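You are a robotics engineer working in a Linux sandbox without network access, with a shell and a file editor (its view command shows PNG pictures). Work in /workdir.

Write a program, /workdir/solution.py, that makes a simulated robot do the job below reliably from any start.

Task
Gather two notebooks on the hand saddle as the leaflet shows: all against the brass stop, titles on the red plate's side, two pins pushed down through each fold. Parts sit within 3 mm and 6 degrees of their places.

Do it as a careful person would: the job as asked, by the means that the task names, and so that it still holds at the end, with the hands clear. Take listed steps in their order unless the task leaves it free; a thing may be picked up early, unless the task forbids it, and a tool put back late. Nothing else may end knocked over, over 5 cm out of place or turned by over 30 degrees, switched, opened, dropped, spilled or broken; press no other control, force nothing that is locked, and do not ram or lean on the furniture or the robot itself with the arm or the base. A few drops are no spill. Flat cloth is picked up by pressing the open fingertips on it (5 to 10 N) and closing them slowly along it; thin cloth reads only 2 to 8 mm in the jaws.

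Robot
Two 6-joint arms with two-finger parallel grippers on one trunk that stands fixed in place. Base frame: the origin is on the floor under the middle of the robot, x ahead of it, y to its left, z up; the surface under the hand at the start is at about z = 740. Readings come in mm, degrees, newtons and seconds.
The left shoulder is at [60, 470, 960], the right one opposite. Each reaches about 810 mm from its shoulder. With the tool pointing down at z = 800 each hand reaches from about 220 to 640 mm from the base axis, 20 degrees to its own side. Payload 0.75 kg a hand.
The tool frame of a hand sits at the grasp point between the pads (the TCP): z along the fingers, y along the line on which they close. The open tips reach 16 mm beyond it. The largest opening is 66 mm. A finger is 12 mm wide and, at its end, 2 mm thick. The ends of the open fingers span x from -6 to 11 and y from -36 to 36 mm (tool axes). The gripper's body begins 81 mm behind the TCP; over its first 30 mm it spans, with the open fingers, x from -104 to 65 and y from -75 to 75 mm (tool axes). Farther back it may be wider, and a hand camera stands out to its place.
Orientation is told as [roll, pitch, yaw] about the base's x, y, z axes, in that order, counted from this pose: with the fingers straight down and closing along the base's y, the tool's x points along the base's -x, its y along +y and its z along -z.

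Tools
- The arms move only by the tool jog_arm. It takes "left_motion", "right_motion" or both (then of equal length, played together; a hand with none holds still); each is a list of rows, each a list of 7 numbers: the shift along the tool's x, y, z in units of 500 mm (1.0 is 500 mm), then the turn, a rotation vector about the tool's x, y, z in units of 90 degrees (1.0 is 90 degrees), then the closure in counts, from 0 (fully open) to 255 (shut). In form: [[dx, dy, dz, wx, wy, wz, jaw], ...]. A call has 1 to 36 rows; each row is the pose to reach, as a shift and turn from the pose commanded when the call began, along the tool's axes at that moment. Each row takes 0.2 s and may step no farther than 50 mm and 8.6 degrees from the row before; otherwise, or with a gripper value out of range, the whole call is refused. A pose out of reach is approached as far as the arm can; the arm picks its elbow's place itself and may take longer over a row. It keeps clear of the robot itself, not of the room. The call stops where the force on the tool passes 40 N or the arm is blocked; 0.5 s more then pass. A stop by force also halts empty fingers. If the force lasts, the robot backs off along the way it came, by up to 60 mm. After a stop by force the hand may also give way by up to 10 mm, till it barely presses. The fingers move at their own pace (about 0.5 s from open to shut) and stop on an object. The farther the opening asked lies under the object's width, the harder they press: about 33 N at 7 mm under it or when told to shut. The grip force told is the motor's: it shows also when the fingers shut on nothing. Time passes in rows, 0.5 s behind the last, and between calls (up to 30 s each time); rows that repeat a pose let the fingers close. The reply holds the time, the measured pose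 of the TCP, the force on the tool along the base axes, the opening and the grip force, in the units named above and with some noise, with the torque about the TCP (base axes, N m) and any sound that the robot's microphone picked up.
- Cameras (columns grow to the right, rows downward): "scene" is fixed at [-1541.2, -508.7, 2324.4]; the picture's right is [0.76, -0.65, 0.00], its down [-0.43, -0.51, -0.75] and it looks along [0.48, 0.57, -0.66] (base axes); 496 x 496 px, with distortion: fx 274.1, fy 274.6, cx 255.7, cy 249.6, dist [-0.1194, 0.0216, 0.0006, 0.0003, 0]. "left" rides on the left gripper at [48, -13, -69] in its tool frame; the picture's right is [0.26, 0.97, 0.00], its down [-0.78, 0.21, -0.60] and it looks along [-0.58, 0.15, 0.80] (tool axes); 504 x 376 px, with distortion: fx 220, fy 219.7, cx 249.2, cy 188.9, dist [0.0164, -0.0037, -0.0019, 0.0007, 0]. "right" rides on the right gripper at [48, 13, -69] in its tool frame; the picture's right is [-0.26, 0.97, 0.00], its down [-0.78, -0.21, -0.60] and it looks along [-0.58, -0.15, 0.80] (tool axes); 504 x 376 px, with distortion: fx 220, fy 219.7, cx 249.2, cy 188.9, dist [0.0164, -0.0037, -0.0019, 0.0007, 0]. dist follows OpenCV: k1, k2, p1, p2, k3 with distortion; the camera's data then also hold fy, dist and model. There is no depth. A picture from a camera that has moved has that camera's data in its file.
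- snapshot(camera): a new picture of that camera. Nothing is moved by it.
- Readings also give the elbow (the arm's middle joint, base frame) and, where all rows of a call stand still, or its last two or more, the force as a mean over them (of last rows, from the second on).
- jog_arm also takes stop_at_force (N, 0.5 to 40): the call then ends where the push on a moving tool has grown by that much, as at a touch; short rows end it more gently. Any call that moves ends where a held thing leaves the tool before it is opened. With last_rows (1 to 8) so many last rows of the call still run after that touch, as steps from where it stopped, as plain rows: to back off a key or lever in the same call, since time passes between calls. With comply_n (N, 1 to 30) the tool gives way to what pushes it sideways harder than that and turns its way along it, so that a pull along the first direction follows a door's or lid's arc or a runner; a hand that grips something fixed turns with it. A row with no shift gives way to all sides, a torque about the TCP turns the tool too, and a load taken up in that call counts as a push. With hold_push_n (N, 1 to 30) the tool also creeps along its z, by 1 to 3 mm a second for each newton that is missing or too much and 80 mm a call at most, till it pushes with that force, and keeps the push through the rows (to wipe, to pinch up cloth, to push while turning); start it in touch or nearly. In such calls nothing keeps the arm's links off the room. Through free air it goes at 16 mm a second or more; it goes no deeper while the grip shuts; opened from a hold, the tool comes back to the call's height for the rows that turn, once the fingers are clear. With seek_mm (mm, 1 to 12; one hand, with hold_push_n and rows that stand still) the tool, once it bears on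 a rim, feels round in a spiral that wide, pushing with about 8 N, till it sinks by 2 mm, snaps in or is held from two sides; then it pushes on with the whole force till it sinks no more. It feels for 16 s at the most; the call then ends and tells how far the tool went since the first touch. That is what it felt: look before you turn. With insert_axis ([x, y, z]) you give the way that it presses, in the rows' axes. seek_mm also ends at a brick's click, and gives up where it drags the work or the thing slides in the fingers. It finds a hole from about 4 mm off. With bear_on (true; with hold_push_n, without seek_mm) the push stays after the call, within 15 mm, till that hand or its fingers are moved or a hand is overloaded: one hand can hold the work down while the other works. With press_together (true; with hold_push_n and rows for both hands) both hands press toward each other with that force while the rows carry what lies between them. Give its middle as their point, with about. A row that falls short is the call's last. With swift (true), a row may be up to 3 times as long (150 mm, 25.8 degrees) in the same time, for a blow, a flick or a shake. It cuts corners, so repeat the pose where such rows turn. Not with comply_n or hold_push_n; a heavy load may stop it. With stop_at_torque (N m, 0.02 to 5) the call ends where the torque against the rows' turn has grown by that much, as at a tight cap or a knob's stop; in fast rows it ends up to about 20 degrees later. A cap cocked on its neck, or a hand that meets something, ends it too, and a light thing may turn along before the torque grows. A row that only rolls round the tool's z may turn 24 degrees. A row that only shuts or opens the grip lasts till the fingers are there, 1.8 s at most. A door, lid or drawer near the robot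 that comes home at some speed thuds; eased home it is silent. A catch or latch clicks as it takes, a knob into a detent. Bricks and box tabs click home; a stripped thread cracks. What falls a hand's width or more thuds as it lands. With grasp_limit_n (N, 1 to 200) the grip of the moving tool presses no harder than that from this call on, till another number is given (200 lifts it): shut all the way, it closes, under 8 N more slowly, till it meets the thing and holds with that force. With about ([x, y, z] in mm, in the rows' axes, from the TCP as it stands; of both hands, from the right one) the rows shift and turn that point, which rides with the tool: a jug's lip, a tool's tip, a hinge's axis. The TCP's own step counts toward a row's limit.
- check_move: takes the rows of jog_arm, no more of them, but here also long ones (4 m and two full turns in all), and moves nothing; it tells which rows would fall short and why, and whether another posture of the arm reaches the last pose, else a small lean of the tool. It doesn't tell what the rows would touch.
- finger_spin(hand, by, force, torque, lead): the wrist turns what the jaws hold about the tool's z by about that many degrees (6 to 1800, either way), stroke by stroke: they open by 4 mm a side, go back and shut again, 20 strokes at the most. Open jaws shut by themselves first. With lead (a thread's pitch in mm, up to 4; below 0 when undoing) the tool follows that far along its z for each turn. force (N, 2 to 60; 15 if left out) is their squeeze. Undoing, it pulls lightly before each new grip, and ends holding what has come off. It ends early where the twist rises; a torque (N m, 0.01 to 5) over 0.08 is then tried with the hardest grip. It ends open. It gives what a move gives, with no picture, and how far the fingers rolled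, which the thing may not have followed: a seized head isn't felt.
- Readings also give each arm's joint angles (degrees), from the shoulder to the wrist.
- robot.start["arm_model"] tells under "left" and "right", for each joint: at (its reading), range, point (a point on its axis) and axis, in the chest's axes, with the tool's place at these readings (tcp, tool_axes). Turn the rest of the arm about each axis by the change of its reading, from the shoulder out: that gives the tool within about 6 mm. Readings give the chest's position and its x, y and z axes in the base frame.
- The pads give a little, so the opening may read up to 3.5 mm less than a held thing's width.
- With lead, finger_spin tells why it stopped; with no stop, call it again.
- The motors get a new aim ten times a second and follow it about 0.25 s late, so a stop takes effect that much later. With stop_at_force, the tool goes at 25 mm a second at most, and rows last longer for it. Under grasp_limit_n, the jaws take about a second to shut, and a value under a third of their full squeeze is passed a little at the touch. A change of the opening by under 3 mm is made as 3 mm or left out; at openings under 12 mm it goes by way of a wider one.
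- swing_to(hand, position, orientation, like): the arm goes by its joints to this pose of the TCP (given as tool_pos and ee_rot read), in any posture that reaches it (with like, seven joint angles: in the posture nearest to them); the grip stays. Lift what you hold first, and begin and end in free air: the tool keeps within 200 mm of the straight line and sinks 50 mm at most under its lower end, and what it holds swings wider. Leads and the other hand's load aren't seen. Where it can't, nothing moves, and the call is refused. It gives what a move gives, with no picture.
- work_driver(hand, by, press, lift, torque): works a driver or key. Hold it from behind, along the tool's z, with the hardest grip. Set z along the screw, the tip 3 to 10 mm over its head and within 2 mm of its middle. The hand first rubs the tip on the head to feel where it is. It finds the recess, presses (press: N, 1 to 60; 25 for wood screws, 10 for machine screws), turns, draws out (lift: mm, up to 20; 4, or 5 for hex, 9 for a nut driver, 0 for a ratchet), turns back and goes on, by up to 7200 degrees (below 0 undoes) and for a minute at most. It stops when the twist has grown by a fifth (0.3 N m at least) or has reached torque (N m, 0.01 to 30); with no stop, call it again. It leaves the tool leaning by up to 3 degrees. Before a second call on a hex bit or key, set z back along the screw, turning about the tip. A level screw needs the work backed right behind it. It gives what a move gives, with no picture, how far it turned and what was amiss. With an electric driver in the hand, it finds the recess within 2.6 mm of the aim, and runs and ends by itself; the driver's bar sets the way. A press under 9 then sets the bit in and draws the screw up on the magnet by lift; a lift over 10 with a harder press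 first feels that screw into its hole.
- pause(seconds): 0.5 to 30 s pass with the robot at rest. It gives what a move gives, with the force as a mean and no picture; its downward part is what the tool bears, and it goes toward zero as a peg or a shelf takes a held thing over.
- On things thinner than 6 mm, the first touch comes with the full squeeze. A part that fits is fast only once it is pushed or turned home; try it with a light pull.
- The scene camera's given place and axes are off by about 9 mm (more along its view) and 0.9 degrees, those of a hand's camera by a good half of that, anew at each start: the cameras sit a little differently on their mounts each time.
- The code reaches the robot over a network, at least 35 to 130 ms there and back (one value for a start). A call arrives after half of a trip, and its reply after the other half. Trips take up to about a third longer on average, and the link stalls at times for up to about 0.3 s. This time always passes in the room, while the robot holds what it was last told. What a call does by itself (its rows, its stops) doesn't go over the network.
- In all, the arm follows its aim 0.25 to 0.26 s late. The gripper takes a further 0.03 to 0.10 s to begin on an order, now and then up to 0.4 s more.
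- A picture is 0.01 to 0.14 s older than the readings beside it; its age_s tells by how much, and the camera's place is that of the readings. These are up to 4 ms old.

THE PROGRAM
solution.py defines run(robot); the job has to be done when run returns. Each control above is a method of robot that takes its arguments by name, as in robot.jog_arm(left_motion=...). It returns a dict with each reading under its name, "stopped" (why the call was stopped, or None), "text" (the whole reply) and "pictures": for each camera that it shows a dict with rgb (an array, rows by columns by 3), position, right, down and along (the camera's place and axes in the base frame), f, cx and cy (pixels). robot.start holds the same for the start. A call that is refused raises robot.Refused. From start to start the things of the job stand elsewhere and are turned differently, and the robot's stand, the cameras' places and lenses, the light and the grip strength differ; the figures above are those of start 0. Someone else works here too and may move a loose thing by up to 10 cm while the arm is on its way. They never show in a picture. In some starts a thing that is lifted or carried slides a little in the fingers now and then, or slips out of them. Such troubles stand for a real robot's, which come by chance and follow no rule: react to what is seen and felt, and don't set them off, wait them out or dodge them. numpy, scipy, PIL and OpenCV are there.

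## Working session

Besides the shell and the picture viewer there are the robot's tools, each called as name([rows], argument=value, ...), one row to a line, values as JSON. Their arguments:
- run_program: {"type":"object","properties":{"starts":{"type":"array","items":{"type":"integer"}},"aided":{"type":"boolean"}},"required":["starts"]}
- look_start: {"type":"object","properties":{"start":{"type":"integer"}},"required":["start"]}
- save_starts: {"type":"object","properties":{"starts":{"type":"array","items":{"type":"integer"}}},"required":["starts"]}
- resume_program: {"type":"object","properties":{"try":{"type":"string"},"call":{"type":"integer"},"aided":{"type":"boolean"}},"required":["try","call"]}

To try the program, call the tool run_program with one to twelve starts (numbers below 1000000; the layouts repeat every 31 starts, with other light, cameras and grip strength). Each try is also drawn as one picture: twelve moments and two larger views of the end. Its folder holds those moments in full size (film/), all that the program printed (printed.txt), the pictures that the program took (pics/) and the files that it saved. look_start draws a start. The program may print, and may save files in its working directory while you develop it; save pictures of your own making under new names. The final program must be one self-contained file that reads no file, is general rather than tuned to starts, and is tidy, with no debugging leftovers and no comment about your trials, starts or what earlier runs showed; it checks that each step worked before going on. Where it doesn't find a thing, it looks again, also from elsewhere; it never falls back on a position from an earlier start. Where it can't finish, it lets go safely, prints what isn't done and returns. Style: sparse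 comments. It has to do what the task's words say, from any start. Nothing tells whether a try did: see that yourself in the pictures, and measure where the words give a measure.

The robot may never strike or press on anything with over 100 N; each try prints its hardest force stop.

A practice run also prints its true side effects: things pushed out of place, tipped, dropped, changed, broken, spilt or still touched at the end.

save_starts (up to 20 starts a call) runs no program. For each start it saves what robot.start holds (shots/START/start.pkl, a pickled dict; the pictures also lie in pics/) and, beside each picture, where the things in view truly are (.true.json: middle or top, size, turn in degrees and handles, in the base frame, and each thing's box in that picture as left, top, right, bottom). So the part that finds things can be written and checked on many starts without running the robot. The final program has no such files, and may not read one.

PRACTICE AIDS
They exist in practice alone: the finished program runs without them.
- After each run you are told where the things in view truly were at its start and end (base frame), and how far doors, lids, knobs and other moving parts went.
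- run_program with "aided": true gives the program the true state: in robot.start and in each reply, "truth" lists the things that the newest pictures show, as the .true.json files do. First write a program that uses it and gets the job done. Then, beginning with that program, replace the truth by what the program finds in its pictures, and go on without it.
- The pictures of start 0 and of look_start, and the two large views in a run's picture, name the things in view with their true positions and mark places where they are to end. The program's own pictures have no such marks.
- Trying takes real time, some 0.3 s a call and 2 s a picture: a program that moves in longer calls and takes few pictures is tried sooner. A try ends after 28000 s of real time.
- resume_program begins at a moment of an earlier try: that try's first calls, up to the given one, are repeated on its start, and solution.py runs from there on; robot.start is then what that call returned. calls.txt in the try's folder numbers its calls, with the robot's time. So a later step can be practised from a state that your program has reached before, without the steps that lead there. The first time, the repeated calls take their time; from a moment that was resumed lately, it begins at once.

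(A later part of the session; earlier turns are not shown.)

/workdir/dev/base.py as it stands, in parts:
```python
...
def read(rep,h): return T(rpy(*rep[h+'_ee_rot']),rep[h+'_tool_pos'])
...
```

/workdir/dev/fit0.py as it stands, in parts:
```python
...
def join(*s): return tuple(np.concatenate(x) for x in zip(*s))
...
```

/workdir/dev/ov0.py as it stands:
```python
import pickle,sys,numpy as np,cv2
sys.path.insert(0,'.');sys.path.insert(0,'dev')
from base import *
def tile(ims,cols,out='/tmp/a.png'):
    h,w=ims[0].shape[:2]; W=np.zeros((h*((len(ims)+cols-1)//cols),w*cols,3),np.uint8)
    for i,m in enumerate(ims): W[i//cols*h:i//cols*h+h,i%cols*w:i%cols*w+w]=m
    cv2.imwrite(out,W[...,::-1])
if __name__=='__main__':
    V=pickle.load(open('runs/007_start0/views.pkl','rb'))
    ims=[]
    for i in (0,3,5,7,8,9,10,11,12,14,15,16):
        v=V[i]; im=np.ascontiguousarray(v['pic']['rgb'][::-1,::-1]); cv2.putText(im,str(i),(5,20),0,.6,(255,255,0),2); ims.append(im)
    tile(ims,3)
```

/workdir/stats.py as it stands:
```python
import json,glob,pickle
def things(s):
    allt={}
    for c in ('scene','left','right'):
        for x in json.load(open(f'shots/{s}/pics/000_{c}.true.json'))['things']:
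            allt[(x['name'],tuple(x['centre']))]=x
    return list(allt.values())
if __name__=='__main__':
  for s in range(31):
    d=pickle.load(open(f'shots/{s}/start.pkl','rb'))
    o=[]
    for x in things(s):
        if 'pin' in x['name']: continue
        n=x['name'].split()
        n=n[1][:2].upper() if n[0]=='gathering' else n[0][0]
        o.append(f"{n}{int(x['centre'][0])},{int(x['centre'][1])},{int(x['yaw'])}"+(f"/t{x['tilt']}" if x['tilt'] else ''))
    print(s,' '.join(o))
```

```bash
mkdir -p /workdir/src; cd /workdir; cat > src/a_geom.py <<'E'
"""Gathers two notebooks on the hand saddle and pins them through their folds.

Lengths are in mm and angles in degrees. The hand cameras fit edge models of the
things; one filter keeps their poses together with the errors of both arms.
"""
import cv2
import numpy as np
from scipy.ndimage import gaussian_filter1d
from scipy.spatial.transform import Rotation

HANDS = ("left", "right")
SIDE = {"left": 1, "right": -1}
TABLE_Z, BOARD_Z = 740.0, 752.0
UPPER_ARM, FOREARM, HAND_LENGTH = np.array([59.55, 0, 300]), 300.0, 199.75
TIP = np.array([3.2, 0, 16])
OPEN = 66.0

FOLD_LENGTH, FOLD_HEIGHT, FOLD_HOLE = 140.0, 86.0, 35.0
RIDGE_Z, STOP_HALF = 122.4, 4.0
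PIN_LENGTH, PIN_HEAD, PIN_RADIUS = 60.0, 18.0, 6.5
SLOPE = np.tan(np.radians(20))


# ---------------------------------------------------------------- geometry

def pose(rot=np.eye(3), pos=(0, 0, 0)):
    m = np.eye(4)
    m[:3, :3], m[:3, 3] = rot, pos
    return m


def shift(x=0.0, y=0.0, z=0.0):
    return pose(pos=(x, y, z))


def turn(axis, angle):
    c, s = np.cos(np.radians(angle)), np.sin(np.radians(angle))
    i, j = (axis + 1) % 3, (axis + 2) % 3
    m = np.eye(4)
    m[i, i], m[i, j], m[j, i], m[j, j] = c, -s, s, c
    return m


def twist(v):
    return pose(Rotation.from_rotvec(v[:3], degrees=True).as_matrix(), v[3:])


def untwist(m):
    return np.r_[Rotation.from_matrix(m[:3, :3]).as_rotvec(degrees=True), m[:3, 3]]


def inv(m):
    return pose(m[:3, :3].T, -m[:3, :3].T @ m[:3, 3])


def apply(m, points):
    return np.asarray(points, float) @ m[:3, :3].T + m[:3, 3]


def unit(v):
    return v / np.maximum(np.linalg.norm(v, axis=-1, keepdims=True), 1e-9)


def heading(m):
    return np.degrees(np.arctan2(m[1, 0], m[0, 0]))


def standing(x, y, yaw, z=BOARD_Z):
    return shift(x, y, z) @ turn(2, yaw)


def grid(*axes):
    return np.stack(np.meshgrid(*axes, indexing="ij"), -1).reshape(-1, len(axes)).astype(float)


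DOWN = turn(1, 180)


def pointing(pos, yaw, lean=0.0):
    """Tool pose, fingers down; a positive lean takes the wrist to the camera's side."""
    return shift(*pos) @ turn(2, yaw) @ DOWN @ turn(1, -lean)


def shoulder(hand):
    return np.array([60.0, 470.0 * SIDE[hand], 960.0])


def links(hand, q):
    s = -SIDE[hand]
    upper = shift(*shoulder(hand)) @ turn(2, s * q[0]) @ turn(1, q[1])
    elbow = upper @ shift(*UPPER_ARM) @ turn(1, q[2])
    wrist = elbow @ shift(z=FOREARM) @ turn(2, s * q[3]) @ turn(1, q[4])
    return upper, elbow, wrist, wrist @ turn(2, s * q[5]) @ shift(z=HAND_LENGTH)


def forward(hand, q):
    return links(hand, q)[3]


def stretch(hand, m):
    return np.linalg.norm(m[:3, 3] - HAND_LENGTH * m[:3, 2] - shoulder(hand))


def joints(hand, m):
    s = -SIDE[hand]
    w = m[:3, 3] - HAND_LENGTH * m[:3, 2] - shoulder(hand)
    upper, crank = np.linalg.norm(UPPER_ARM), np.arctan2(UPPER_ARM[0], UPPER_ARM[2])
    bend = np.arccos(np.clip((w @ w - upper ** 2 - FOREARM ** 2) / (2 * upper * FOREARM), -1, 1))
    lift = np.arctan2(np.hypot(*w[:2]), w[2]) - np.arctan2(FOREARM * np.sin(bend), upper + FOREARM * np.cos(bend))
    pan = np.arctan2(w[1], w[0])
    r = (turn(2, np.degrees(pan)) @ turn(1, np.degrees(lift + bend)))[:3, :3].T @ m[:3, :3]
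    return np.degrees([s * pan, lift - crank, bend + crank, s * np.arctan2(r[1, 2], r[0, 2]),
                       np.arccos(np.clip(r[2, 2], -1, 1)), s * np.arctan2(r[2, 1], -r[2, 0])])


def gravity_load(hand, q):
    """Rough weight torque (N m) on each joint."""
    upper, elbow, wrist, tool = links(hand, q)
    masses = [(8.0, upper[:3, 3] / 2 + elbow[:3, 3] / 2), (7.4, elbow[:3, 3] * 0.45 + wrist[:3, 3] * 0.55),
              (7.4, tool[:3, 3] - 120 * tool[:3, 2])]
    load = np.zeros(6)
    for k, (j, link) in enumerate(((1, upper), (2, elbow), (4, wrist))):
        arm = sum(weight * (at - link[:3, 3]) for weight, at in masses[k:])
        load[j] = (arm[0] * link[1, 1] - arm[1] * link[0, 1]) / 1000
    return load


def read_pose(reply, hand):
    rot = Rotation.from_euler("xyz", reply[hand + "_ee_rot"], degrees=True).as_matrix()
    return pose(rot, reply[hand + "_tool_pos"]) @ DOWN


def camera_pose(picture):
    u, _, vt = np.linalg.svd(np.array([picture["right"], picture["down"], picture["along"]], float).T)
    return pose(u @ vt, picture["position"])


def climb(score, mean, spread, rounds=8, count=600):
    """Cross-entropy search for the arguments with the highest score."""
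    rng = np.random.default_rng(0)
    mean, spread = np.array(mean, float), np.array(spread, float)
    best, top, floor = mean, -np.inf, spread * 0.03
    for _ in range(rounds):
        tries = mean + rng.normal(size=(count, len(mean))) * spread
        tries[0] = best
        scores = score(tries)
        order = np.argsort(-scores)
        best, top = tries[order[0]], scores[order[0]]
        elite = tries[order[:max(8, count // 30)]]
        mean, spread = elite[:len(elite) // 2].mean(0), 0.8 * elite.std(0) + 0.15 * spread + floor
    return best, top


# ---------------------------------------------------------------- shapes

class Shape:
    """Edges with the normals of their two faces, and the triangles that hide things."""

    def __init__(self, *prisms):
        self.edges, self.face_a, self.face_b, self.crease, self.triangles = (
            np.concatenate(part) for part in zip(*prisms))


def prism(profile, x0, x1, place=np.eye(4), creases=(True, True), caps=True):
    a = np.array(profile, float)
    b, n = np.roll(a, -1, 0), len(a)
    normal = unit(np.c_[np.zeros(n), (b - a)[:, 1], -(b - a)[:, 0]]) @ place[:3, :3].T
    along = np.tile(place[:3, 0], (n, 1))
    a0, a1, b0, b1 = (apply(place, np.c_[np.full(n, x), p]) for p in (a, b) for x in (x0, x1))
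    edges = np.concatenate([np.stack(pair, 1) for pair in ((a0, a1), (a0, b0), (a1, b1))])
    triangles = [np.stack((a0, a1, b1), 1), np.stack((a0, b1, b0), 1)]
    if caps:
        triangles += [np.array([(p[0], p[i], p[i + 1]) for i in range(1, n - 1)]) for p in (a0, a1)]
    return (edges, np.r_[normal, normal, normal], np.r_[np.roll(normal, 1, 0), -along, along],
            np.repeat(creases, (n, 2 * n)), np.concatenate(triangles))


def mirrored(half):
    return list(half) + [(-y, z) for y, z in half[::-1] if y]


def fold_shape(foot, card):
    outline = mirrored([(foot - card * 0.94, 0), (foot, card * 0.34), (1.41, 85.0), (0.83, 85.75), (0, FOLD_HEIGHT)])
    return Shape(prism(outline + [(0, 84.4)], -FOLD_LENGTH / 2, FOLD_LENGTH / 2, creases=(False, False), caps=False))


def ring(radius, count=16):
    angles = np.arange(count) * 2 * np.pi / count
    return np.c_[np.cos(angles), np.sin(angles)] * radius


SHAPES = {
    "board": Shape(prism(mirrored([(160, -12), (160, 0)]), -420, 420)),
    "saddle": Shape(prism(mirrored([(54.6, 0), (54.6, 12.6)]), -164.4, 164.4),
                    prism(mirrored([(40.7, 12.6), (1.3, RIDGE_Z)]), -154.8, 154.8),
                    prism(mirrored([(52.5, 12.6), (7.1, 144)]), -3.7, 3.7)),
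    "section": fold_shape(32.4, 1.2),
    "cover": fold_shape(32.0, 0.9),
    "pin": Shape(prism(ring(PIN_RADIUS), -PIN_HEAD, 0, turn(1, -90), creases=(False, False))),
}


def hidden(eye, points, triangles):
    rays, a = points - eye, triangles[:, 0]
    e1, e2, s = triangles[:, 1] - a, triangles[:, 2] - a, eye - a
    det = -rays @ np.cross(e1, e2).T
    det[np.abs(det) < 1e-9] = 1e-9
    q = np.cross(s, e1)
    u, v, t = rays @ np.cross(e2, s).T / det, rays @ q.T / det, (e2 * q).sum(1) / det
    ahead = (1 - t) * np.linalg.norm(rays, axis=1)[:, None] > 1.0
    return ((u >= 0) & (v >= 0) & (u + v <= 1) & (t > 0) & ahead).any(1)


def finger_hulls(opening):
    """Convex pieces of both fingers, in the tool's frame."""
    blade = [(-1.7, 0, 16), (8.1, 0, 16), (8.1, 2.5, 16), (-1.7, 2.5, 16),
             (-24, 5.8, -45), (20.5, 5.8, -45), (20.5, 28.5, -45), (-24, 28.5, -45)]
    root = [(-19, 4.5, -30), (17.5, 4.5, -30), (17.5, 22, -30), (10, 38, -42), (0, 45, -52),
            (-30, 6, -70), (22, 6, -70), (15, 48, -70), (-30, 48, -70)]
    return [(np.array(piece, float) + (0, opening / 2 - 0.2, 0)) * (1, s, 1) for s in (1, -1) for piece in (blade, root)]


def finger_outline(opening):
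    """Points on the outline of both fingertips, their tangents and a point inside the finger."""
    y = opening / 2 - 0.2
    lines = [((-1.7, y, 16), (-14.65, y + 3.5, -19), 12), ((-1.7, y, 16), (8.1, y, 16), 5),
             ((8.1, y + 2.33, 16), (13.1, y + 13.1, -9), 12)]
    rows = []
    for s in (1, -1):
        for a, b, count in lines:
            a, b = np.multiply(a, (1, s, 1)), np.multiply(b, (1, s, 1))
            rows += [(a + t * (b - a), unit(b - a), (3, s * (y + 2), 2)) for t in np.linspace(0.15, 0.85, count)]
    return [np.array(column, float) for column in zip(*rows)]

E
cat > src/b_vision.py <<'E'

# ---------------------------------------------------------------- pictures

def ramp(value, low, high):
    return np.clip((value - low) / (high - low), 0, 1)


class View:
    """An undistorted picture of a hand camera with the readings that belong to it."""

    def __init__(self, hand, picture, readings, openings):
        self.hand, self.readings, self.openings = hand, readings, openings
        self.f, self.centre = picture["f"], np.array([picture["cx"], picture["cy"]])
        rgb = np.asarray(picture["rgb"], np.float32)
        self.size = np.array(rgb.shape[1::-1])
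        lens = np.array([[self.f, 0, picture["cx"]], [0, picture.get("fy", self.f), picture["cy"]], [0, 0, 1]])
        ideal = lens.copy()
        ideal[1, 1] = self.f
        maps = cv2.initUndistortRectifyMap(lens, np.array(picture.get("dist", np.zeros(5)), float), None, ideal,
                                           rgb.shape[1::-1], cv2.CV_32FC1)
        self.image = np.clip(cv2.remap(rgb, *maps, cv2.INTER_CUBIC, borderMode=cv2.BORDER_REPLICATE), 0, 255)
        self.clear = np.zeros(rgb.shape[:2], np.uint8)
        self.clear[(maps[0] > 3) & (maps[0] < self.size[0] - 4) & (maps[1] > 3) & (maps[1] < self.size[1] - 4)] = 1
        self.clear[[0, -1]] = self.clear[:, [0, -1]] = 0
        soft = cv2.GaussianBlur(self.image, (0, 0), 1.0) + 8
        self.tone = 100 * np.log(np.dstack([soft[..., 0] / soft[..., 1], soft[..., 2] / soft[..., 1], soft.max(2)]))
        self.camera, self.wood, self.maps = None, None, {}

    def project(self, points, camera=None):
        camera = self.camera if camera is None else camera
        p = (points - camera[:3, 3]) @ camera[:3, :3]
        depth = p[..., 2:]
        return np.where(depth > 5, self.f * p[..., :2] / np.maximum(depth, 5) + self.centre, -1e4)

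    def at(self, image, pixels):
        p = np.clip(pixels + 0.5, 0, self.size - 1).astype(int)
        return image[p[..., 1], p[..., 0]]

    def mask_fingers(self, mount):
        mask = np.zeros_like(self.clear)
        for piece in finger_hulls(self.openings[self.hand]):
            p = apply(inv(mount), piece)
            pixels = self.f * p[:, :2] / np.maximum(p[:, 2:], 4) + self.centre
            cv2.fillConvexPoly(mask, cv2.convexHull(np.round(pixels).astype(np.int32)), 1)
        self.clear[cv2.dilate(mask, cv2.getStructuringElement(cv2.MORPH_ELLIPSE, (9, 9))) > 0] = 0

    def colour(self, name):
        """How well each pixel suits a colour (0 to 1), judged against the board's wood."""
        if name not in self.maps:
            self.maps[name] = self.rate(name).astype(np.float32)
        return self.maps[name]

    def rate(self, name):
        if name == "board":
            return ramp(self.tone[..., 0], -12, 0)
        if name == "edge":
            soft = cv2.GaussianBlur(self.image, (0, 0), 1.0)
            slope = np.sqrt(sum(cv2.Sobel(soft, cv2.CV_32F, *d) ** 2 for d in ((1, 0), (0, 1))).sum(2)) / 8
            return cv2.GaussianBlur(ramp(slope, 3, 14), (0, 0), 1.0)
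        red, blue, light = np.moveaxis(self.tone - self.wood, -1, 0)
        return {
            "white": lambda: ramp(blue, 7, 13) * ramp(-blue, -33, -27) * ramp(red, -22, -16) * ramp(-red, -4, 0)
            * ramp(light, -55, -35),
            "yellow": lambda: ramp(-blue, 12, 22) * ramp(red, -16, -9) * ramp(light, -70, -45),
            "blue": lambda: ramp(blue, 21, 29) * ramp(-red, 14, 21) * ramp(red, -55, -43) * ramp(light, -70, -45),
            "teal": lambda: ramp(blue, 6, 13) * ramp(-red, 8, 26) * (1 - self.colour("blue") * ramp(light, -35, -20)),
            "purple": lambda: ramp(red, 3, 16) * ramp(blue, 2, 12),
            "red": lambda: ramp(red, 25, 45) * ramp(light, -45, -25),
            "brass": lambda: ramp(-blue, 8, 22) * ramp(red, -2, 5),
            "steel": lambda: ramp(-light, 8, 20) * ramp(light, -85, -65) * ramp(red, -22, -15) * ramp(-red, -14, -7)
            * ramp(blue, -16, -8) * ramp(-blue, -28, -20),
        }[name]()

    def profile(self, image, pixels, normals, offsets, width=3.0):
        along = np.c_[normals[:, 1], -normals[:, 0]]
        rows = pixels[:, None] + offsets[None, :, None] * normals[:, None]
        strips = [(rows + k * along[:, None]).astype(np.float32) for k in np.linspace(-width, width, 5)]
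        return np.mean([cv2.remap(image, s[..., 0], s[..., 1], cv2.INTER_CUBIC, borderMode=cv2.BORDER_REPLICATE)
                        for s in strips], 0)

    def contrast(self, pixels, normals, reach):
        offsets = np.arange(-np.ceil(reach) - 1.5, np.ceil(reach) + 1.6, 0.5)
        slope = gaussian_filter1d(self.profile(self.image, pixels, normals, offsets), 1.2, 1, 1, mode="nearest")
        return offsets, 2 * np.linalg.norm(slope, axis=2)

    def find_edges(self, pixels, normals, reach):
        """Offset (px) along each normal to the likeliest edge, and a weight for it."""
        reach = np.broadcast_to(reach, len(pixels))[:, None]
        offsets, g = self.contrast(pixels, normals, reach.max())
        mid, near = g[:, 1:-1], offsets[1:-1]
        peaks = (mid > g[:, :-2]) & (mid >= g[:, 2:]) & (mid > 3) & (np.abs(near) <= reach + 0.5)
        merit = peaks * np.minimum(mid, 25) * np.exp(-0.5 * (near / (0.6 * reach)) ** 2)
        i, k = merit.argmax(1) + 1, np.arange(len(pixels))
        a, b, c = g[k, i - 1], g[k, i], g[k, i + 1]
        found = merit.max(1) > 0
        offset = offsets[i] + 0.25 * (a - c) / np.minimum(a - 2 * b + c, -1e-6)
        return np.where(found, offset, 0), found * np.minimum(b / 12, 1)

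    def normals(self, points, tangents, camera=None):
        step = unit(self.project(points + 0.3 * tangents, camera) - self.project(points, camera))
        return np.c_[-step[:, 1], step[:, 0]]


def fit_mount(views, given):
    """The camera's pose in the tool's frame, from the outline of the open fingers."""
    view = View.__new__(View)
    view.__dict__.update(views[0].__dict__, image=np.max([v.image for v in views], 0))
    points, tangents, inner = finger_outline(OPEN)
    normals = view.normals(points, tangents, given)
    normals *= np.sign(((view.project(points, given) - view.project(inner, given)) * normals).sum(1))[:, None]
    light = cv2.GaussianBlur(np.clip(view.image.max(2), 50, 110), (0, 0), 1.5)

    def score(tries):
        pixels = view.project(points - tries[:, None], given)
        return (view.at(light, pixels + 3 * normals) - view.at(light, pixels - 3 * normals)).mean(1)

    def mount(x):
        return pose(twist(x)[:3, :3] @ given[:3, :3], given[:3, 3] + x[3:])

    x = np.r_[0, 0, 0, climb(score, np.zeros(3), np.full(3, 9.0), 8, 3000)[0]]
    prior = np.array([6, 6, 6, 1e-3, 1e-3, 1e-3])
    for reach in (5, 3, 2, 2):
        pixels = view.project(points, mount(x))
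        offset, weight = view.find_edges(pixels, normals, reach)
        jac = np.array([((view.project(points, mount(x + d * 0.01)) - pixels) * normals).sum(1) * 100
                        for d in np.eye(6)]).T
        step = np.zeros(6)
        for _ in range(5):
            w = 4 * weight / (1 + ((offset - jac @ step) / (0.2 * reach)) ** 2)
            step = np.linalg.solve(jac.T @ (jac * w[:, None]) + np.diag(prior), jac.T @ (w * offset) - prior * x)
        x += step
    return mount(x), np.mean((weight > 0) & (np.abs(offset) < 1))


# ---------------------------------------------------------------- the scene

class Thing:
    def __init__(self, kind, colour, local, parent, index):
        self.kind, self.colour, self.local, self.parent, self.index = kind, colour, local, parent, index
        self.shape = SHAPES[kind]
        self.tracked, self.support, self.samples = True, 0.0, 0

    def __repr__(self):
        return f"{self.colour} {self.kind}"


class Scene:
    """Kalman filter over the errors of both arms and the poses of all things."""

    # joint zeros, sag under load, the shoulder's place, the tool's place, and a rest that changes with the posture
    ARM_SPREAD = np.r_[1.5, 1, 1, 2.5, 1.5, 2.5, 0.15, 0.3, 0.4, 0.3, 0.3, 0.3, 3, 3, 3, 0.3, 0.3, 0.3, 0.8, 0.8, 0.8,
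                       0.15, 0.15, 0.15, 0.7, 0.7, 0.7]
    RESTING = np.array([0.1, 0.1, 20, 30, 30, 0.2])

    def __init__(self):
        n = len(self.ARM_SPREAD)
        self.errors = {hand: np.zeros(n) for hand in HANDS}
        self.index = {hand: np.arange(n) + k * n for k, hand in enumerate(HANDS)}
        self.cov = np.diag(np.tile(self.ARM_SPREAD, 2) ** 2)
        self.readings, self.seen_at, self.mounts, self.wood = {}, {}, {}, {}
        self.things = []

    def add(self, kind, colour, local, spread):
        thing = Thing(kind, colour, local, None, len(self.cov) + np.arange(6))
        self.cov = np.pad(self.cov, (0, 6))
        self.things.append(thing)
        self.put(thing, local, spread)
        return thing

    def put(self, thing, local, spread, parent=None):
        thing.local, thing.parent = local, parent
        self.cov[thing.index] = self.cov[:, thing.index] = 0
        self.loosen(thing, spread)

    def loosen(self, thing, spread):
        self.cov[thing.index, thing.index] += np.square(spread)

    def tool(self, hand, q=None, errors=None):
        q = self.readings[hand] if q is None else q
        e = self.errors[hand] if errors is None else errors
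        true = q + e[:6]
        true[[1, 2, 4]] += e[6:9] * gravity_load(hand, q)[[1, 2, 4]]
        base = shift(*shoulder(hand))
        return base @ twist(e[9:15]) @ inv(base) @ forward(hand, true) @ twist(e[15:21] + e[21:27])

    def tool_jacobian(self, hand):
        back, e = inv(self.tool(hand)), self.errors[hand]
        return np.array([untwist(back @ self.tool(hand, errors=e + d * 0.01)) * 100 for d in np.eye(len(e))]).T

    def joints_for(self, hand, goal):
        """The readings at which the tool truly has this pose."""
        aim = goal
        for _ in range(4):
            aim = aim @ inv(self.tool(hand, joints(hand, aim))) @ goal
        return joints(hand, aim)

    def frame(self, of):
        if of is None:
            return np.eye(4)
        return self.tool(of) if of in HANDS else self.frame(of.parent) @ of.local

    def aim(self, view):
        self.readings.update(view.readings)
        view.camera = self.tool(view.hand) @ self.mounts[view.hand]

    def nudge(self, x):
        for hand in HANDS:
            self.errors[hand] = self.errors[hand] + x[self.index[hand]]
        for thing in self.things:
            thing.local = thing.local @ twist(x[thing.index])

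    def triangles(self, without=()):
        return np.concatenate([apply(self.frame(t), t.shape.triangles) for t in self.things if t not in without])

    def visible(self, view, points, without=()):
        ok = view.at(view.clear, view.project(points)) > 0
        ok[ok] = ~hidden(view.camera[:3, 3], points[ok], self.triangles(without))
        return ok

    def outline(self, view, things):
        """Evenly spaced visible points on the things' edges: owner, point, tangent and share of its edge."""
        parts = []
        for number, thing in enumerate(things):
            shape, frame = thing.shape, self.frame(thing)
            sight = apply(inv(frame), view.camera[:3, 3]) - shape.edges.mean(1)
            a, b = (sight * shape.face_a).sum(1) > 0, (sight * shape.face_b).sum(1) > 0
            for start, end in apply(frame, shape.edges[(a != b) | (a & b & shape.crease)]):
                length = np.linalg.norm(end - start)
                if length < (1 if thing.kind == "pin" else 5):
                    continue
                line = np.linspace(start, end, int(length / 4) + 3)
                pixels = view.project(line)
                inside = ((pixels > -20) & (pixels < view.size + 20)).all(1)
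                if inside.sum() < 2:
                    continue
                run = np.r_[0, np.cumsum(np.linalg.norm(np.diff(pixels[inside], axis=0), axis=1))]
                count = max(int((run[-1] - 4) / 7), thing.kind == "pin")
                if count < 1:
                    continue
                marks = 2 + (np.arange(count) + 0.5) * (run[-1] - 4) / count
                points = np.array([np.interp(marks, run, c) for c in line[inside].T]).T
                parts.append(np.c_[np.full(count, number), points, np.tile((end - start) / length, (count, 1)),
                                   np.full(count, 1 / (1 + count / 12))])
        rows = np.concatenate(parts) if parts else np.zeros((0, 8))
        rows = rows[self.visible(view, rows[:, 1:4])]
        return rows[:, 0].astype(int), rows[:, 1:4], rows[:, 4:7], rows[:, 7]

    def jacobian(self, view, things, owner, points, normals, arms):
        """Change of each point's picture along its normal with every unknown."""
        p = apply(inv(view.camera), points)
        slope = np.c_[normals, -(normals * p[:, :2]).sum(1) / p[:, 2]] * view.f / p[:, 2:] @ view.camera[:3, :3].T
        jac = np.zeros((len(points), len(self.cov)))

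        def add(of, rows, sign):
            m = self.frame(of)
            block = sign * np.c_[np.radians(np.cross(points[rows] - m[:3, 3], slope[rows])) @ m[:3, :3],
                                 slope[rows] @ m[:3, :3]]
            if of in HANDS:
                jac[np.ix_(rows, self.index[of])] += block @ arms[of]
            else:
                jac[np.ix_(rows, of.index)] += block

        add(view.hand, np.arange(len(points)), -1)
        for number, of in enumerate(things):
            while of is not None:
                add(of, np.flatnonzero(owner == number), 1)
                of = None if of in HANDS else of.parent
        return jac, p[:, 2]

    def coarse_step(self, view, pixels, normals, jac, share):
        """Draws from the present uncertainty till the model lies on strong edges."""
        values, vectors = np.linalg.eigh(self.cov)
        root = vectors * np.sqrt(np.maximum(values, 0))
        u, s, vt = np.linalg.svd(jac @ root, full_matrices=False)
        k = int(np.clip((s > 0.4 * np.sqrt(len(pixels))).sum(), 1, 14))
        offsets, g = view.contrast(pixels, normals, 30)
        g = gaussian_filter1d(np.minimum(g, 12), 2.5, 1) * share[:, None]
        rows = np.arange(len(pixels))

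        def score(tries):
            columns = np.round(2 * (tries @ (u[:, :k] * s[:k]).T - offsets[0])).astype(int)
            return g[rows, np.clip(columns, 0, len(offsets) - 1)].sum(1) - 5 * (tries ** 2).sum(1)

        return root @ vt[:k].T @ climb(score, np.zeros(k), np.ones(k), 10, 1500)[0]

    def observe(self, view, things=None):
        """Corrects the unknowns so that the models' edges fall on those of the picture."""
        things = [t for t in self.things if t.tracked] if things is None else things
        self.aim(view)
        self.forget_posture(view.hand)
        arms = {hand: self.tool_jacobian(hand) for hand in HANDS}
        x, cov = np.zeros(len(self.cov)), self.cov
        for thing in things:
            thing.support, thing.samples = 0.0, 0
        for limit in (None, 7, 4, 2.5, 2):
            self.aim(view)
            owner, points, tangents, share = self.outline(view, things)
            if len(points) < 8:
                break
            pixels, normals = view.project(points), view.normals(points, tangents)
            jac, depth = self.jacobian(view, things, owner, points, normals, arms)
            doubt = np.sqrt(((jac @ self.cov) * jac).sum(1))
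            if limit is None:
                if np.percentile(doubt, 90) > 2.5:
                    x = self.coarse_step(view, pixels, normals, jac, share)
                    self.nudge(x)
                continue
            reach = np.clip(3 * doubt, 2, limit)
            offset, weight = view.find_edges(pixels, normals, reach)
            noise = 0.3 ** 2 + (0.2 * view.f / depth) ** 2
            wanted, new = offset + jac @ x, x
            for k in range(6):
                miss = wanted - jac @ new
                w = weight * share / noise / (1 + miss ** 2 / np.maximum(noise * 1.5, (reach / (2 + k)) ** 2)) ** 2
                gain = np.eye(len(x)) + self.cov @ (jac.T @ (jac * w[:, None]))
                new = np.linalg.solve(gain, self.cov @ (jac.T @ (w * wanted)))
            cov = np.linalg.solve(gain, self.cov)
            self.nudge(new - x)
            x = new
            good = (weight > 0.3) & (np.abs(wanted - jac @ x) < 0.4 + 1.2 * np.sqrt(noise))
            for number, thing in enumerate(things):
                thing.samples = int((owner == number).sum())
                thing.support = good[owner == number].sum() / max(thing.samples, 1)
        self.cov = (cov + cov.T) / 2
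        self.aim(view)
        self.judge_light(view)

    def forget_posture(self, hand):
        q, rest = self.readings[hand], self.index[hand][21:]
        keep = 0.97 * np.exp(-np.abs(q - self.seen_at.get(hand, q)).max() / 25)
        self.seen_at[hand] = q
        self.errors[hand][21:] *= keep
        self.cov[rest] *= keep
        self.cov[:, rest] *= keep
        self.cov[rest, rest] += (1 - keep ** 2) * self.ARM_SPREAD[21:] ** 2

    def judge_light(self, view):
        points = apply(self.frame(self.things[0]), grid(np.arange(-405, 406, 15), np.arange(-145, 146, 15), [0]))
        tones = view.at(view.tone, view.project(points[self.visible(view, points)]))
        tones = tones[(tones[:, 0] > -4) & (tones[:, 0] < 24) & (tones[:, 1] > -36) & (tones[:, 1] < -4)]
        if len(tones) > 40:
            self.wood[view.hand] = np.r_[np.median(tones[:, :2], 0), np.percentile(tones[:, 2], 60)]
        view.wood, view.maps = self.wood.get(view.hand, np.array([10.0, -21, 528])), {}


# ---------------------------------------------------------------- finding things

def leaf_points(xs, depths):
    """Points on both outer faces of a fold, by their depth under the ridge."""
    g = grid(xs, (-1, 1), depths)
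    return np.c_[g[:, 0], g[:, 1] * (1.1 + g[:, 2] * SLOPE), FOLD_HEIGHT - g[:, 2]]


def template(kind, colour):
    """Groups of points with the colour that they should show and their weight."""
    if kind == "saddle":
        g = grid((-145, -100, -55, 55, 100, 145), (-1, 1), (15, 60, 100))
        stop = grid([0], (-1, 1), (8, 35, 60, 85, 110))
        rim = np.r_[grid(np.linspace(-150, 150, 9), [0], [RIDGE_Z]), grid(np.linspace(-150, 150, 7), (-55, 55), [5]),
                    grid((-165, 165), (-35, 0, 35), [5])]
        return [(np.c_[g[:, 0], g[:, 1] * g[:, 2] * SLOPE, RIDGE_Z - g[:, 2]], "steel", 0.6),
                (np.c_[stop[:, 0], stop[:, 1] * (2 + stop[:, 2] * SLOPE), 144 - stop[:, 2]], "brass", 0.8),
                (rim, "edge", 0.6)]
    if kind == "pin":
        head = np.array([(0, 0, -2), (0, 0, -9), (0, 0, -16), (4, 0, -9), (-4, 0, -9), (0, 4, -9), (0, -4, -9)], float)
        return [(head, "red", 1.6), (np.c_[ring(26, 6), np.full(6, -9)], "red", -0.6)]
    rim = np.r_[leaf_points((-70, 70), (15, 43, 70)), leaf_points((-50, -17, 17, 50), [FOLD_HEIGHT]),
                grid((-50, -17, 17, 50), [0], [FOLD_HEIGHT])]
    beyond = np.r_[leaf_points((-84, 84), (10, 45, 80)), grid((-50, 0, 50), [0], [FOLD_HEIGHT + 22])]
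    return [(leaf_points((-64, -32, 0, 32, 64), (7, 43, 79)), colour, 1.3), (rim, "edge", 0.7), (beyond, colour, -0.5)]


def rests(tries, z):
    """Rotations and positions for rows of x, y, yaw and, if given, roll, pitch and rise."""
    full = np.pad(tries, ((0, 0), (0, 6 - tries.shape[1])))
    return Rotation.from_euler("ZYX", full[:, [2, 4, 3]], degrees=True).as_matrix(), np.c_[full[:, :2], z + full[:, 5]]


def match(views, groups, rots, places):
    total = 0
    for points, colour, weight in groups:
        world = (points @ rots.transpose(0, 2, 1) + places[:, None]).astype(np.float32)
        seen, shown = 0, 0
        for view in views:
            pixels = view.project(world, view.camera.astype(np.float32))
            clear = view.at(view.clear, pixels)
            seen, shown = seen + clear.sum(1), shown + (clear * view.at(view.colour(colour), pixels)).sum(1)
        total = total + weight * shown / (seen + 0.25 * len(points))
    return total


def search(views, kind, colour, centre, extent, count=1, z=BOARD_Z, avoid=()):
    """The best poses of a thing within extent of centre, each with its score (about 1 to 2 when right)."""
    groups = template(kind, colour)
    step, apart = (5, 25) if kind == "pin" else (12, 55)
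    spots = grid(*[np.arange(c - e, c + e + 1, step) for c, e in zip(centre, extent)])
    probe = {"pin": groups[:1], "saddle": groups[1:2]}.get(kind, [(grid([0], [0], (25, 50, 75)), colour, 1)])
    merit = match(views, probe, *rests(np.c_[spots, np.zeros(len(spots))], z))
    spots = spots[np.argsort(-merit)[:220 * count]]
    yaws = [0] if kind == "pin" else np.arange(0, 180, 12)
    tries = np.c_[np.repeat(spots, len(yaws), 0), np.tile(yaws, len(spots))]
    merit = match(views, groups, *rests(tries, z))
    for place in avoid:
        merit[np.linalg.norm(tries[:, :2] - place[:2], axis=1) < apart * 0.7] = -9
    found = []
    for _ in range(count + 2):
        first = tries[merit.argmax()]
        merit[np.linalg.norm(tries[:, :2] - first[:2], axis=1) < apart] = -9
        best, top = climb(lambda t: match(views, groups, *rests(t, z)), first, (step * 0.6, step * 0.6, 6), 5, 200)
        if kind in ("section", "cover"):
            tilted, higher = climb(lambda t: match(views, groups, *rests(t, z)), np.r_[best, 0, 0, -2],
                                   (5, 5, 3, 7, 4, 3), 9, 300)
            best, top = (tilted, higher) if higher > top + 0.06 else (best, top)
        rots, places = rests(best[None], z)
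        found.append((top, pose(rots[0], places[0])))
    kept = []
    for top, m in sorted(found, key=lambda item: -item[0]):
        if all(np.linalg.norm(m[:2, 3] - other[:2]) > apart * 0.7 for other in [k[:3, 3] for _, k in kept] + list(avoid)):
            kept.append((top, m))
    return kept[:count]


def find_board(scene, views):
    """The board's pose and a first guess of the joint zeros, from the wood's border on the table."""
    rim = np.r_[grid(np.linspace(-400, 400, 21), (-160, 160), [-4]), grid((-420, 420), np.linspace(-140, 140, 9), [-4])]
    outward = np.where(np.abs(rim) >= (420, 160, 99), np.sign(rim), 0)
    for view in views:
        scene.aim(view)

    def contrast(view, world):
        pixels = view.project(world)
        clear, wood = view.at(view.clear, pixels), view.at(view.colour("board"), pixels)
        n = len(rim)
        return (clear[:, :n] * clear[:, n:] * (wood[:, :n] - wood[:, n:])).sum(1)

    def board_score(tries):
        rots, places = rests(tries, BOARD_Z)
        return sum(contrast(view, band @ rots.transpose(0, 2, 1) + places[:, None]) for view in views)

    def arm_score(tries):
        total = -((tries / scene.ARM_SPREAD[:6]) ** 2).sum(1) * 0.3
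        for view, tool, jac in own:
            d = (tries - scene.errors[view.hand][:6]) @ jac.T
            local = apply(inv(tool) @ standing(*board), band)
            moved = (local - d[:, None, 3:]) @ Rotation.from_rotvec(d[:, :3], degrees=True).as_matrix()
            total = total + contrast(view, apply(tool, moved))
        return total

    board, spread = np.array([460.0, 0, -90]), np.array([70.0, 70, 8])
    for width in (30, 16, 8):
        band = np.r_[rim - width * outward, rim + width * outward]
        board, top = climb(board_score, board, spread, 7, 700)
        spread = np.array([8.0, 8, 1])
        for hand in HANDS:
            own = []
            for view in (v for v in views if v.hand == hand):
                scene.aim(view)
                own.append((view, scene.tool(hand), scene.tool_jacobian(hand)[:, :6]))
            scene.errors[hand][:6] = climb(arm_score, scene.errors[hand][:6], scene.ARM_SPREAD[:6] * width / 30, 7, 500)[0]
        for view in views:
            scene.aim(view)
    return standing(*board), top / len(views)

E
cat > dev/t1.py <<'E'
import sys,glob,pickle,time
sys.path.insert(0,'.');sys.path.insert(0,'dev')
exec(open('src/a_geom.py').read()+open('src/b_vision.py').read())
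from stats import things as truth
from ov0 import tile
np.set_printoptions(suppress=True,precision=1,linewidth=180,floatmode='fixed',sign=' ')
def draw(sc,v,s=1,things=None):
    sc.aim(v); o,P,D,_=sc.outline(v,things or sc.things); im=v.image*(0.6+0.4*v.clear[...,None]); im=cv2.resize(im.astype(np.uint8),None,fx=s,fy=s,interpolation=cv2.INTER_CUBIC)
    for a in v.project(P): cv2.circle(im,tuple(((a+.5)*s*16-8).astype(int)),10,(255,0,255),-1,cv2.LINE_AA,4)
    return np.ascontiguousarray(im[::-1,::-1])
def load(f):
    s=int(f.split('start')[1].split('/')[0]); st=pickle.load(open(f'shots/{s}/start.pkl','rb'))
    given={h:inv(read_pose(st,h))@camera_pose(st['pictures'][h]) for h in HANDS}; views=[]
    for v in pickle.load(open(f,'rb')):
        h=v['h']
        if v['rep'][h+'_opening']<65 or v['cmd'][1,3]in(400,-400): continue
        rd={k:joints(k,read_pose(v['rep'],k)) for k in HANDS}; rd[h]=joints(h,camera_pose(v['pic'])@inv(given[h]))
        views.append(View(h,v['pic'],rd,{k:66. for k in HANDS}))
    return s,given,views
if __name__=='__main__':
  ims=[]
  for f in sorted(glob.glob('runs/009*/views.pkl')):
    t0=time.time(); s,given,views=load(f); sc=Scene(); q=[]
    for h in HANDS: sc.mounts[h],k=fit_mount([v for v in views if v.hand==h],given[h]); q.append(k)
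    for v in views: v.mask_fingers(sc.mounts[v.hand])
    m,top=find_board(sc,views); b=sc.add('board','board',m,[.03,.03,3,10,10,.1])
    cov=sc.cov.copy()
    sup=[]
    for v in views: sc.observe(v); sup.append(b.support)
    for v in views: sc.aim(v)
    t1=time.time(); c=b.local[:2,3]; out=[]
    for kind,col,n in (('saddle','steel',1),('section','white',2),('section','yellow',2),('section','blue',2),('cover','teal',1),('cover','purple',1),('pin','red',4)):
        for top2,m in search(views,kind,col,c,(260,520),n,z=812 if kind=='pin' else BOARD_Z):
            t=sc.add(kind,col,m,{'saddle':[.05,.05,2,4,4,.1],'pin':[2,2,0,3,3,1]}.get(kind,[3,2,2,3,3,2])); out.append((t,top2))
    t2=time.time(); sc.cov[:len(cov),:len(cov)]=cov
    for v in views: sc.observe(v)
    print(s,'fing',np.round(q,2),'board',round(top),np.array(sup)*10,'t',round(t1-t0),round(t2-t1),round(time.time()-t2))
    th=truth(s); o=[]
    for t,top2 in out+[(b,0)]:
        ctr=apply(t.local,(0,0,{'saddle':72,'pin':-30,'board':5}.get(t.kind,43)))
        tt=min([x for x in th if x['name'].endswith(t.kind) and (t.kind in('saddle','board') or t.colour in x['name'])],key=lambda x:np.linalg.norm(x['centre']-ctr))
        o.append(f"{t.colour[0]}{top2:.1f}({','.join(str(int(round(e))) for e in ctr-tt['centre'])};{(heading(t.local)-tt['yaw']+90)%180-90:.0f};{np.degrees(np.arccos(t.local[2,2]))-tt['tilt']:.0f})" if t.kind!='pin' else f"r{top2:.1f}({np.linalg.norm(ctr-tt['centre']):.0f})")
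    print('  ',' '.join(o))
    ims+=[draw(sc,views[i]) for i in(2,7)] if len(ims)<6 else []
  tile(ims,3)
E
OMP_NUM_THREADS=1 python3 dev/t1.py
```

```text
Traceback (most recent call last):
  File "/workdir/dev/t1.py", line 36, in <module>
    for v in views: sc.observe(v)
                    ~~~~~~~~~~^^^
  File "<string>", line 531, in observe
  File "<string>", line 476, in outline
TypeError: expected a sequence of integers or a single integer, got 'True'
```

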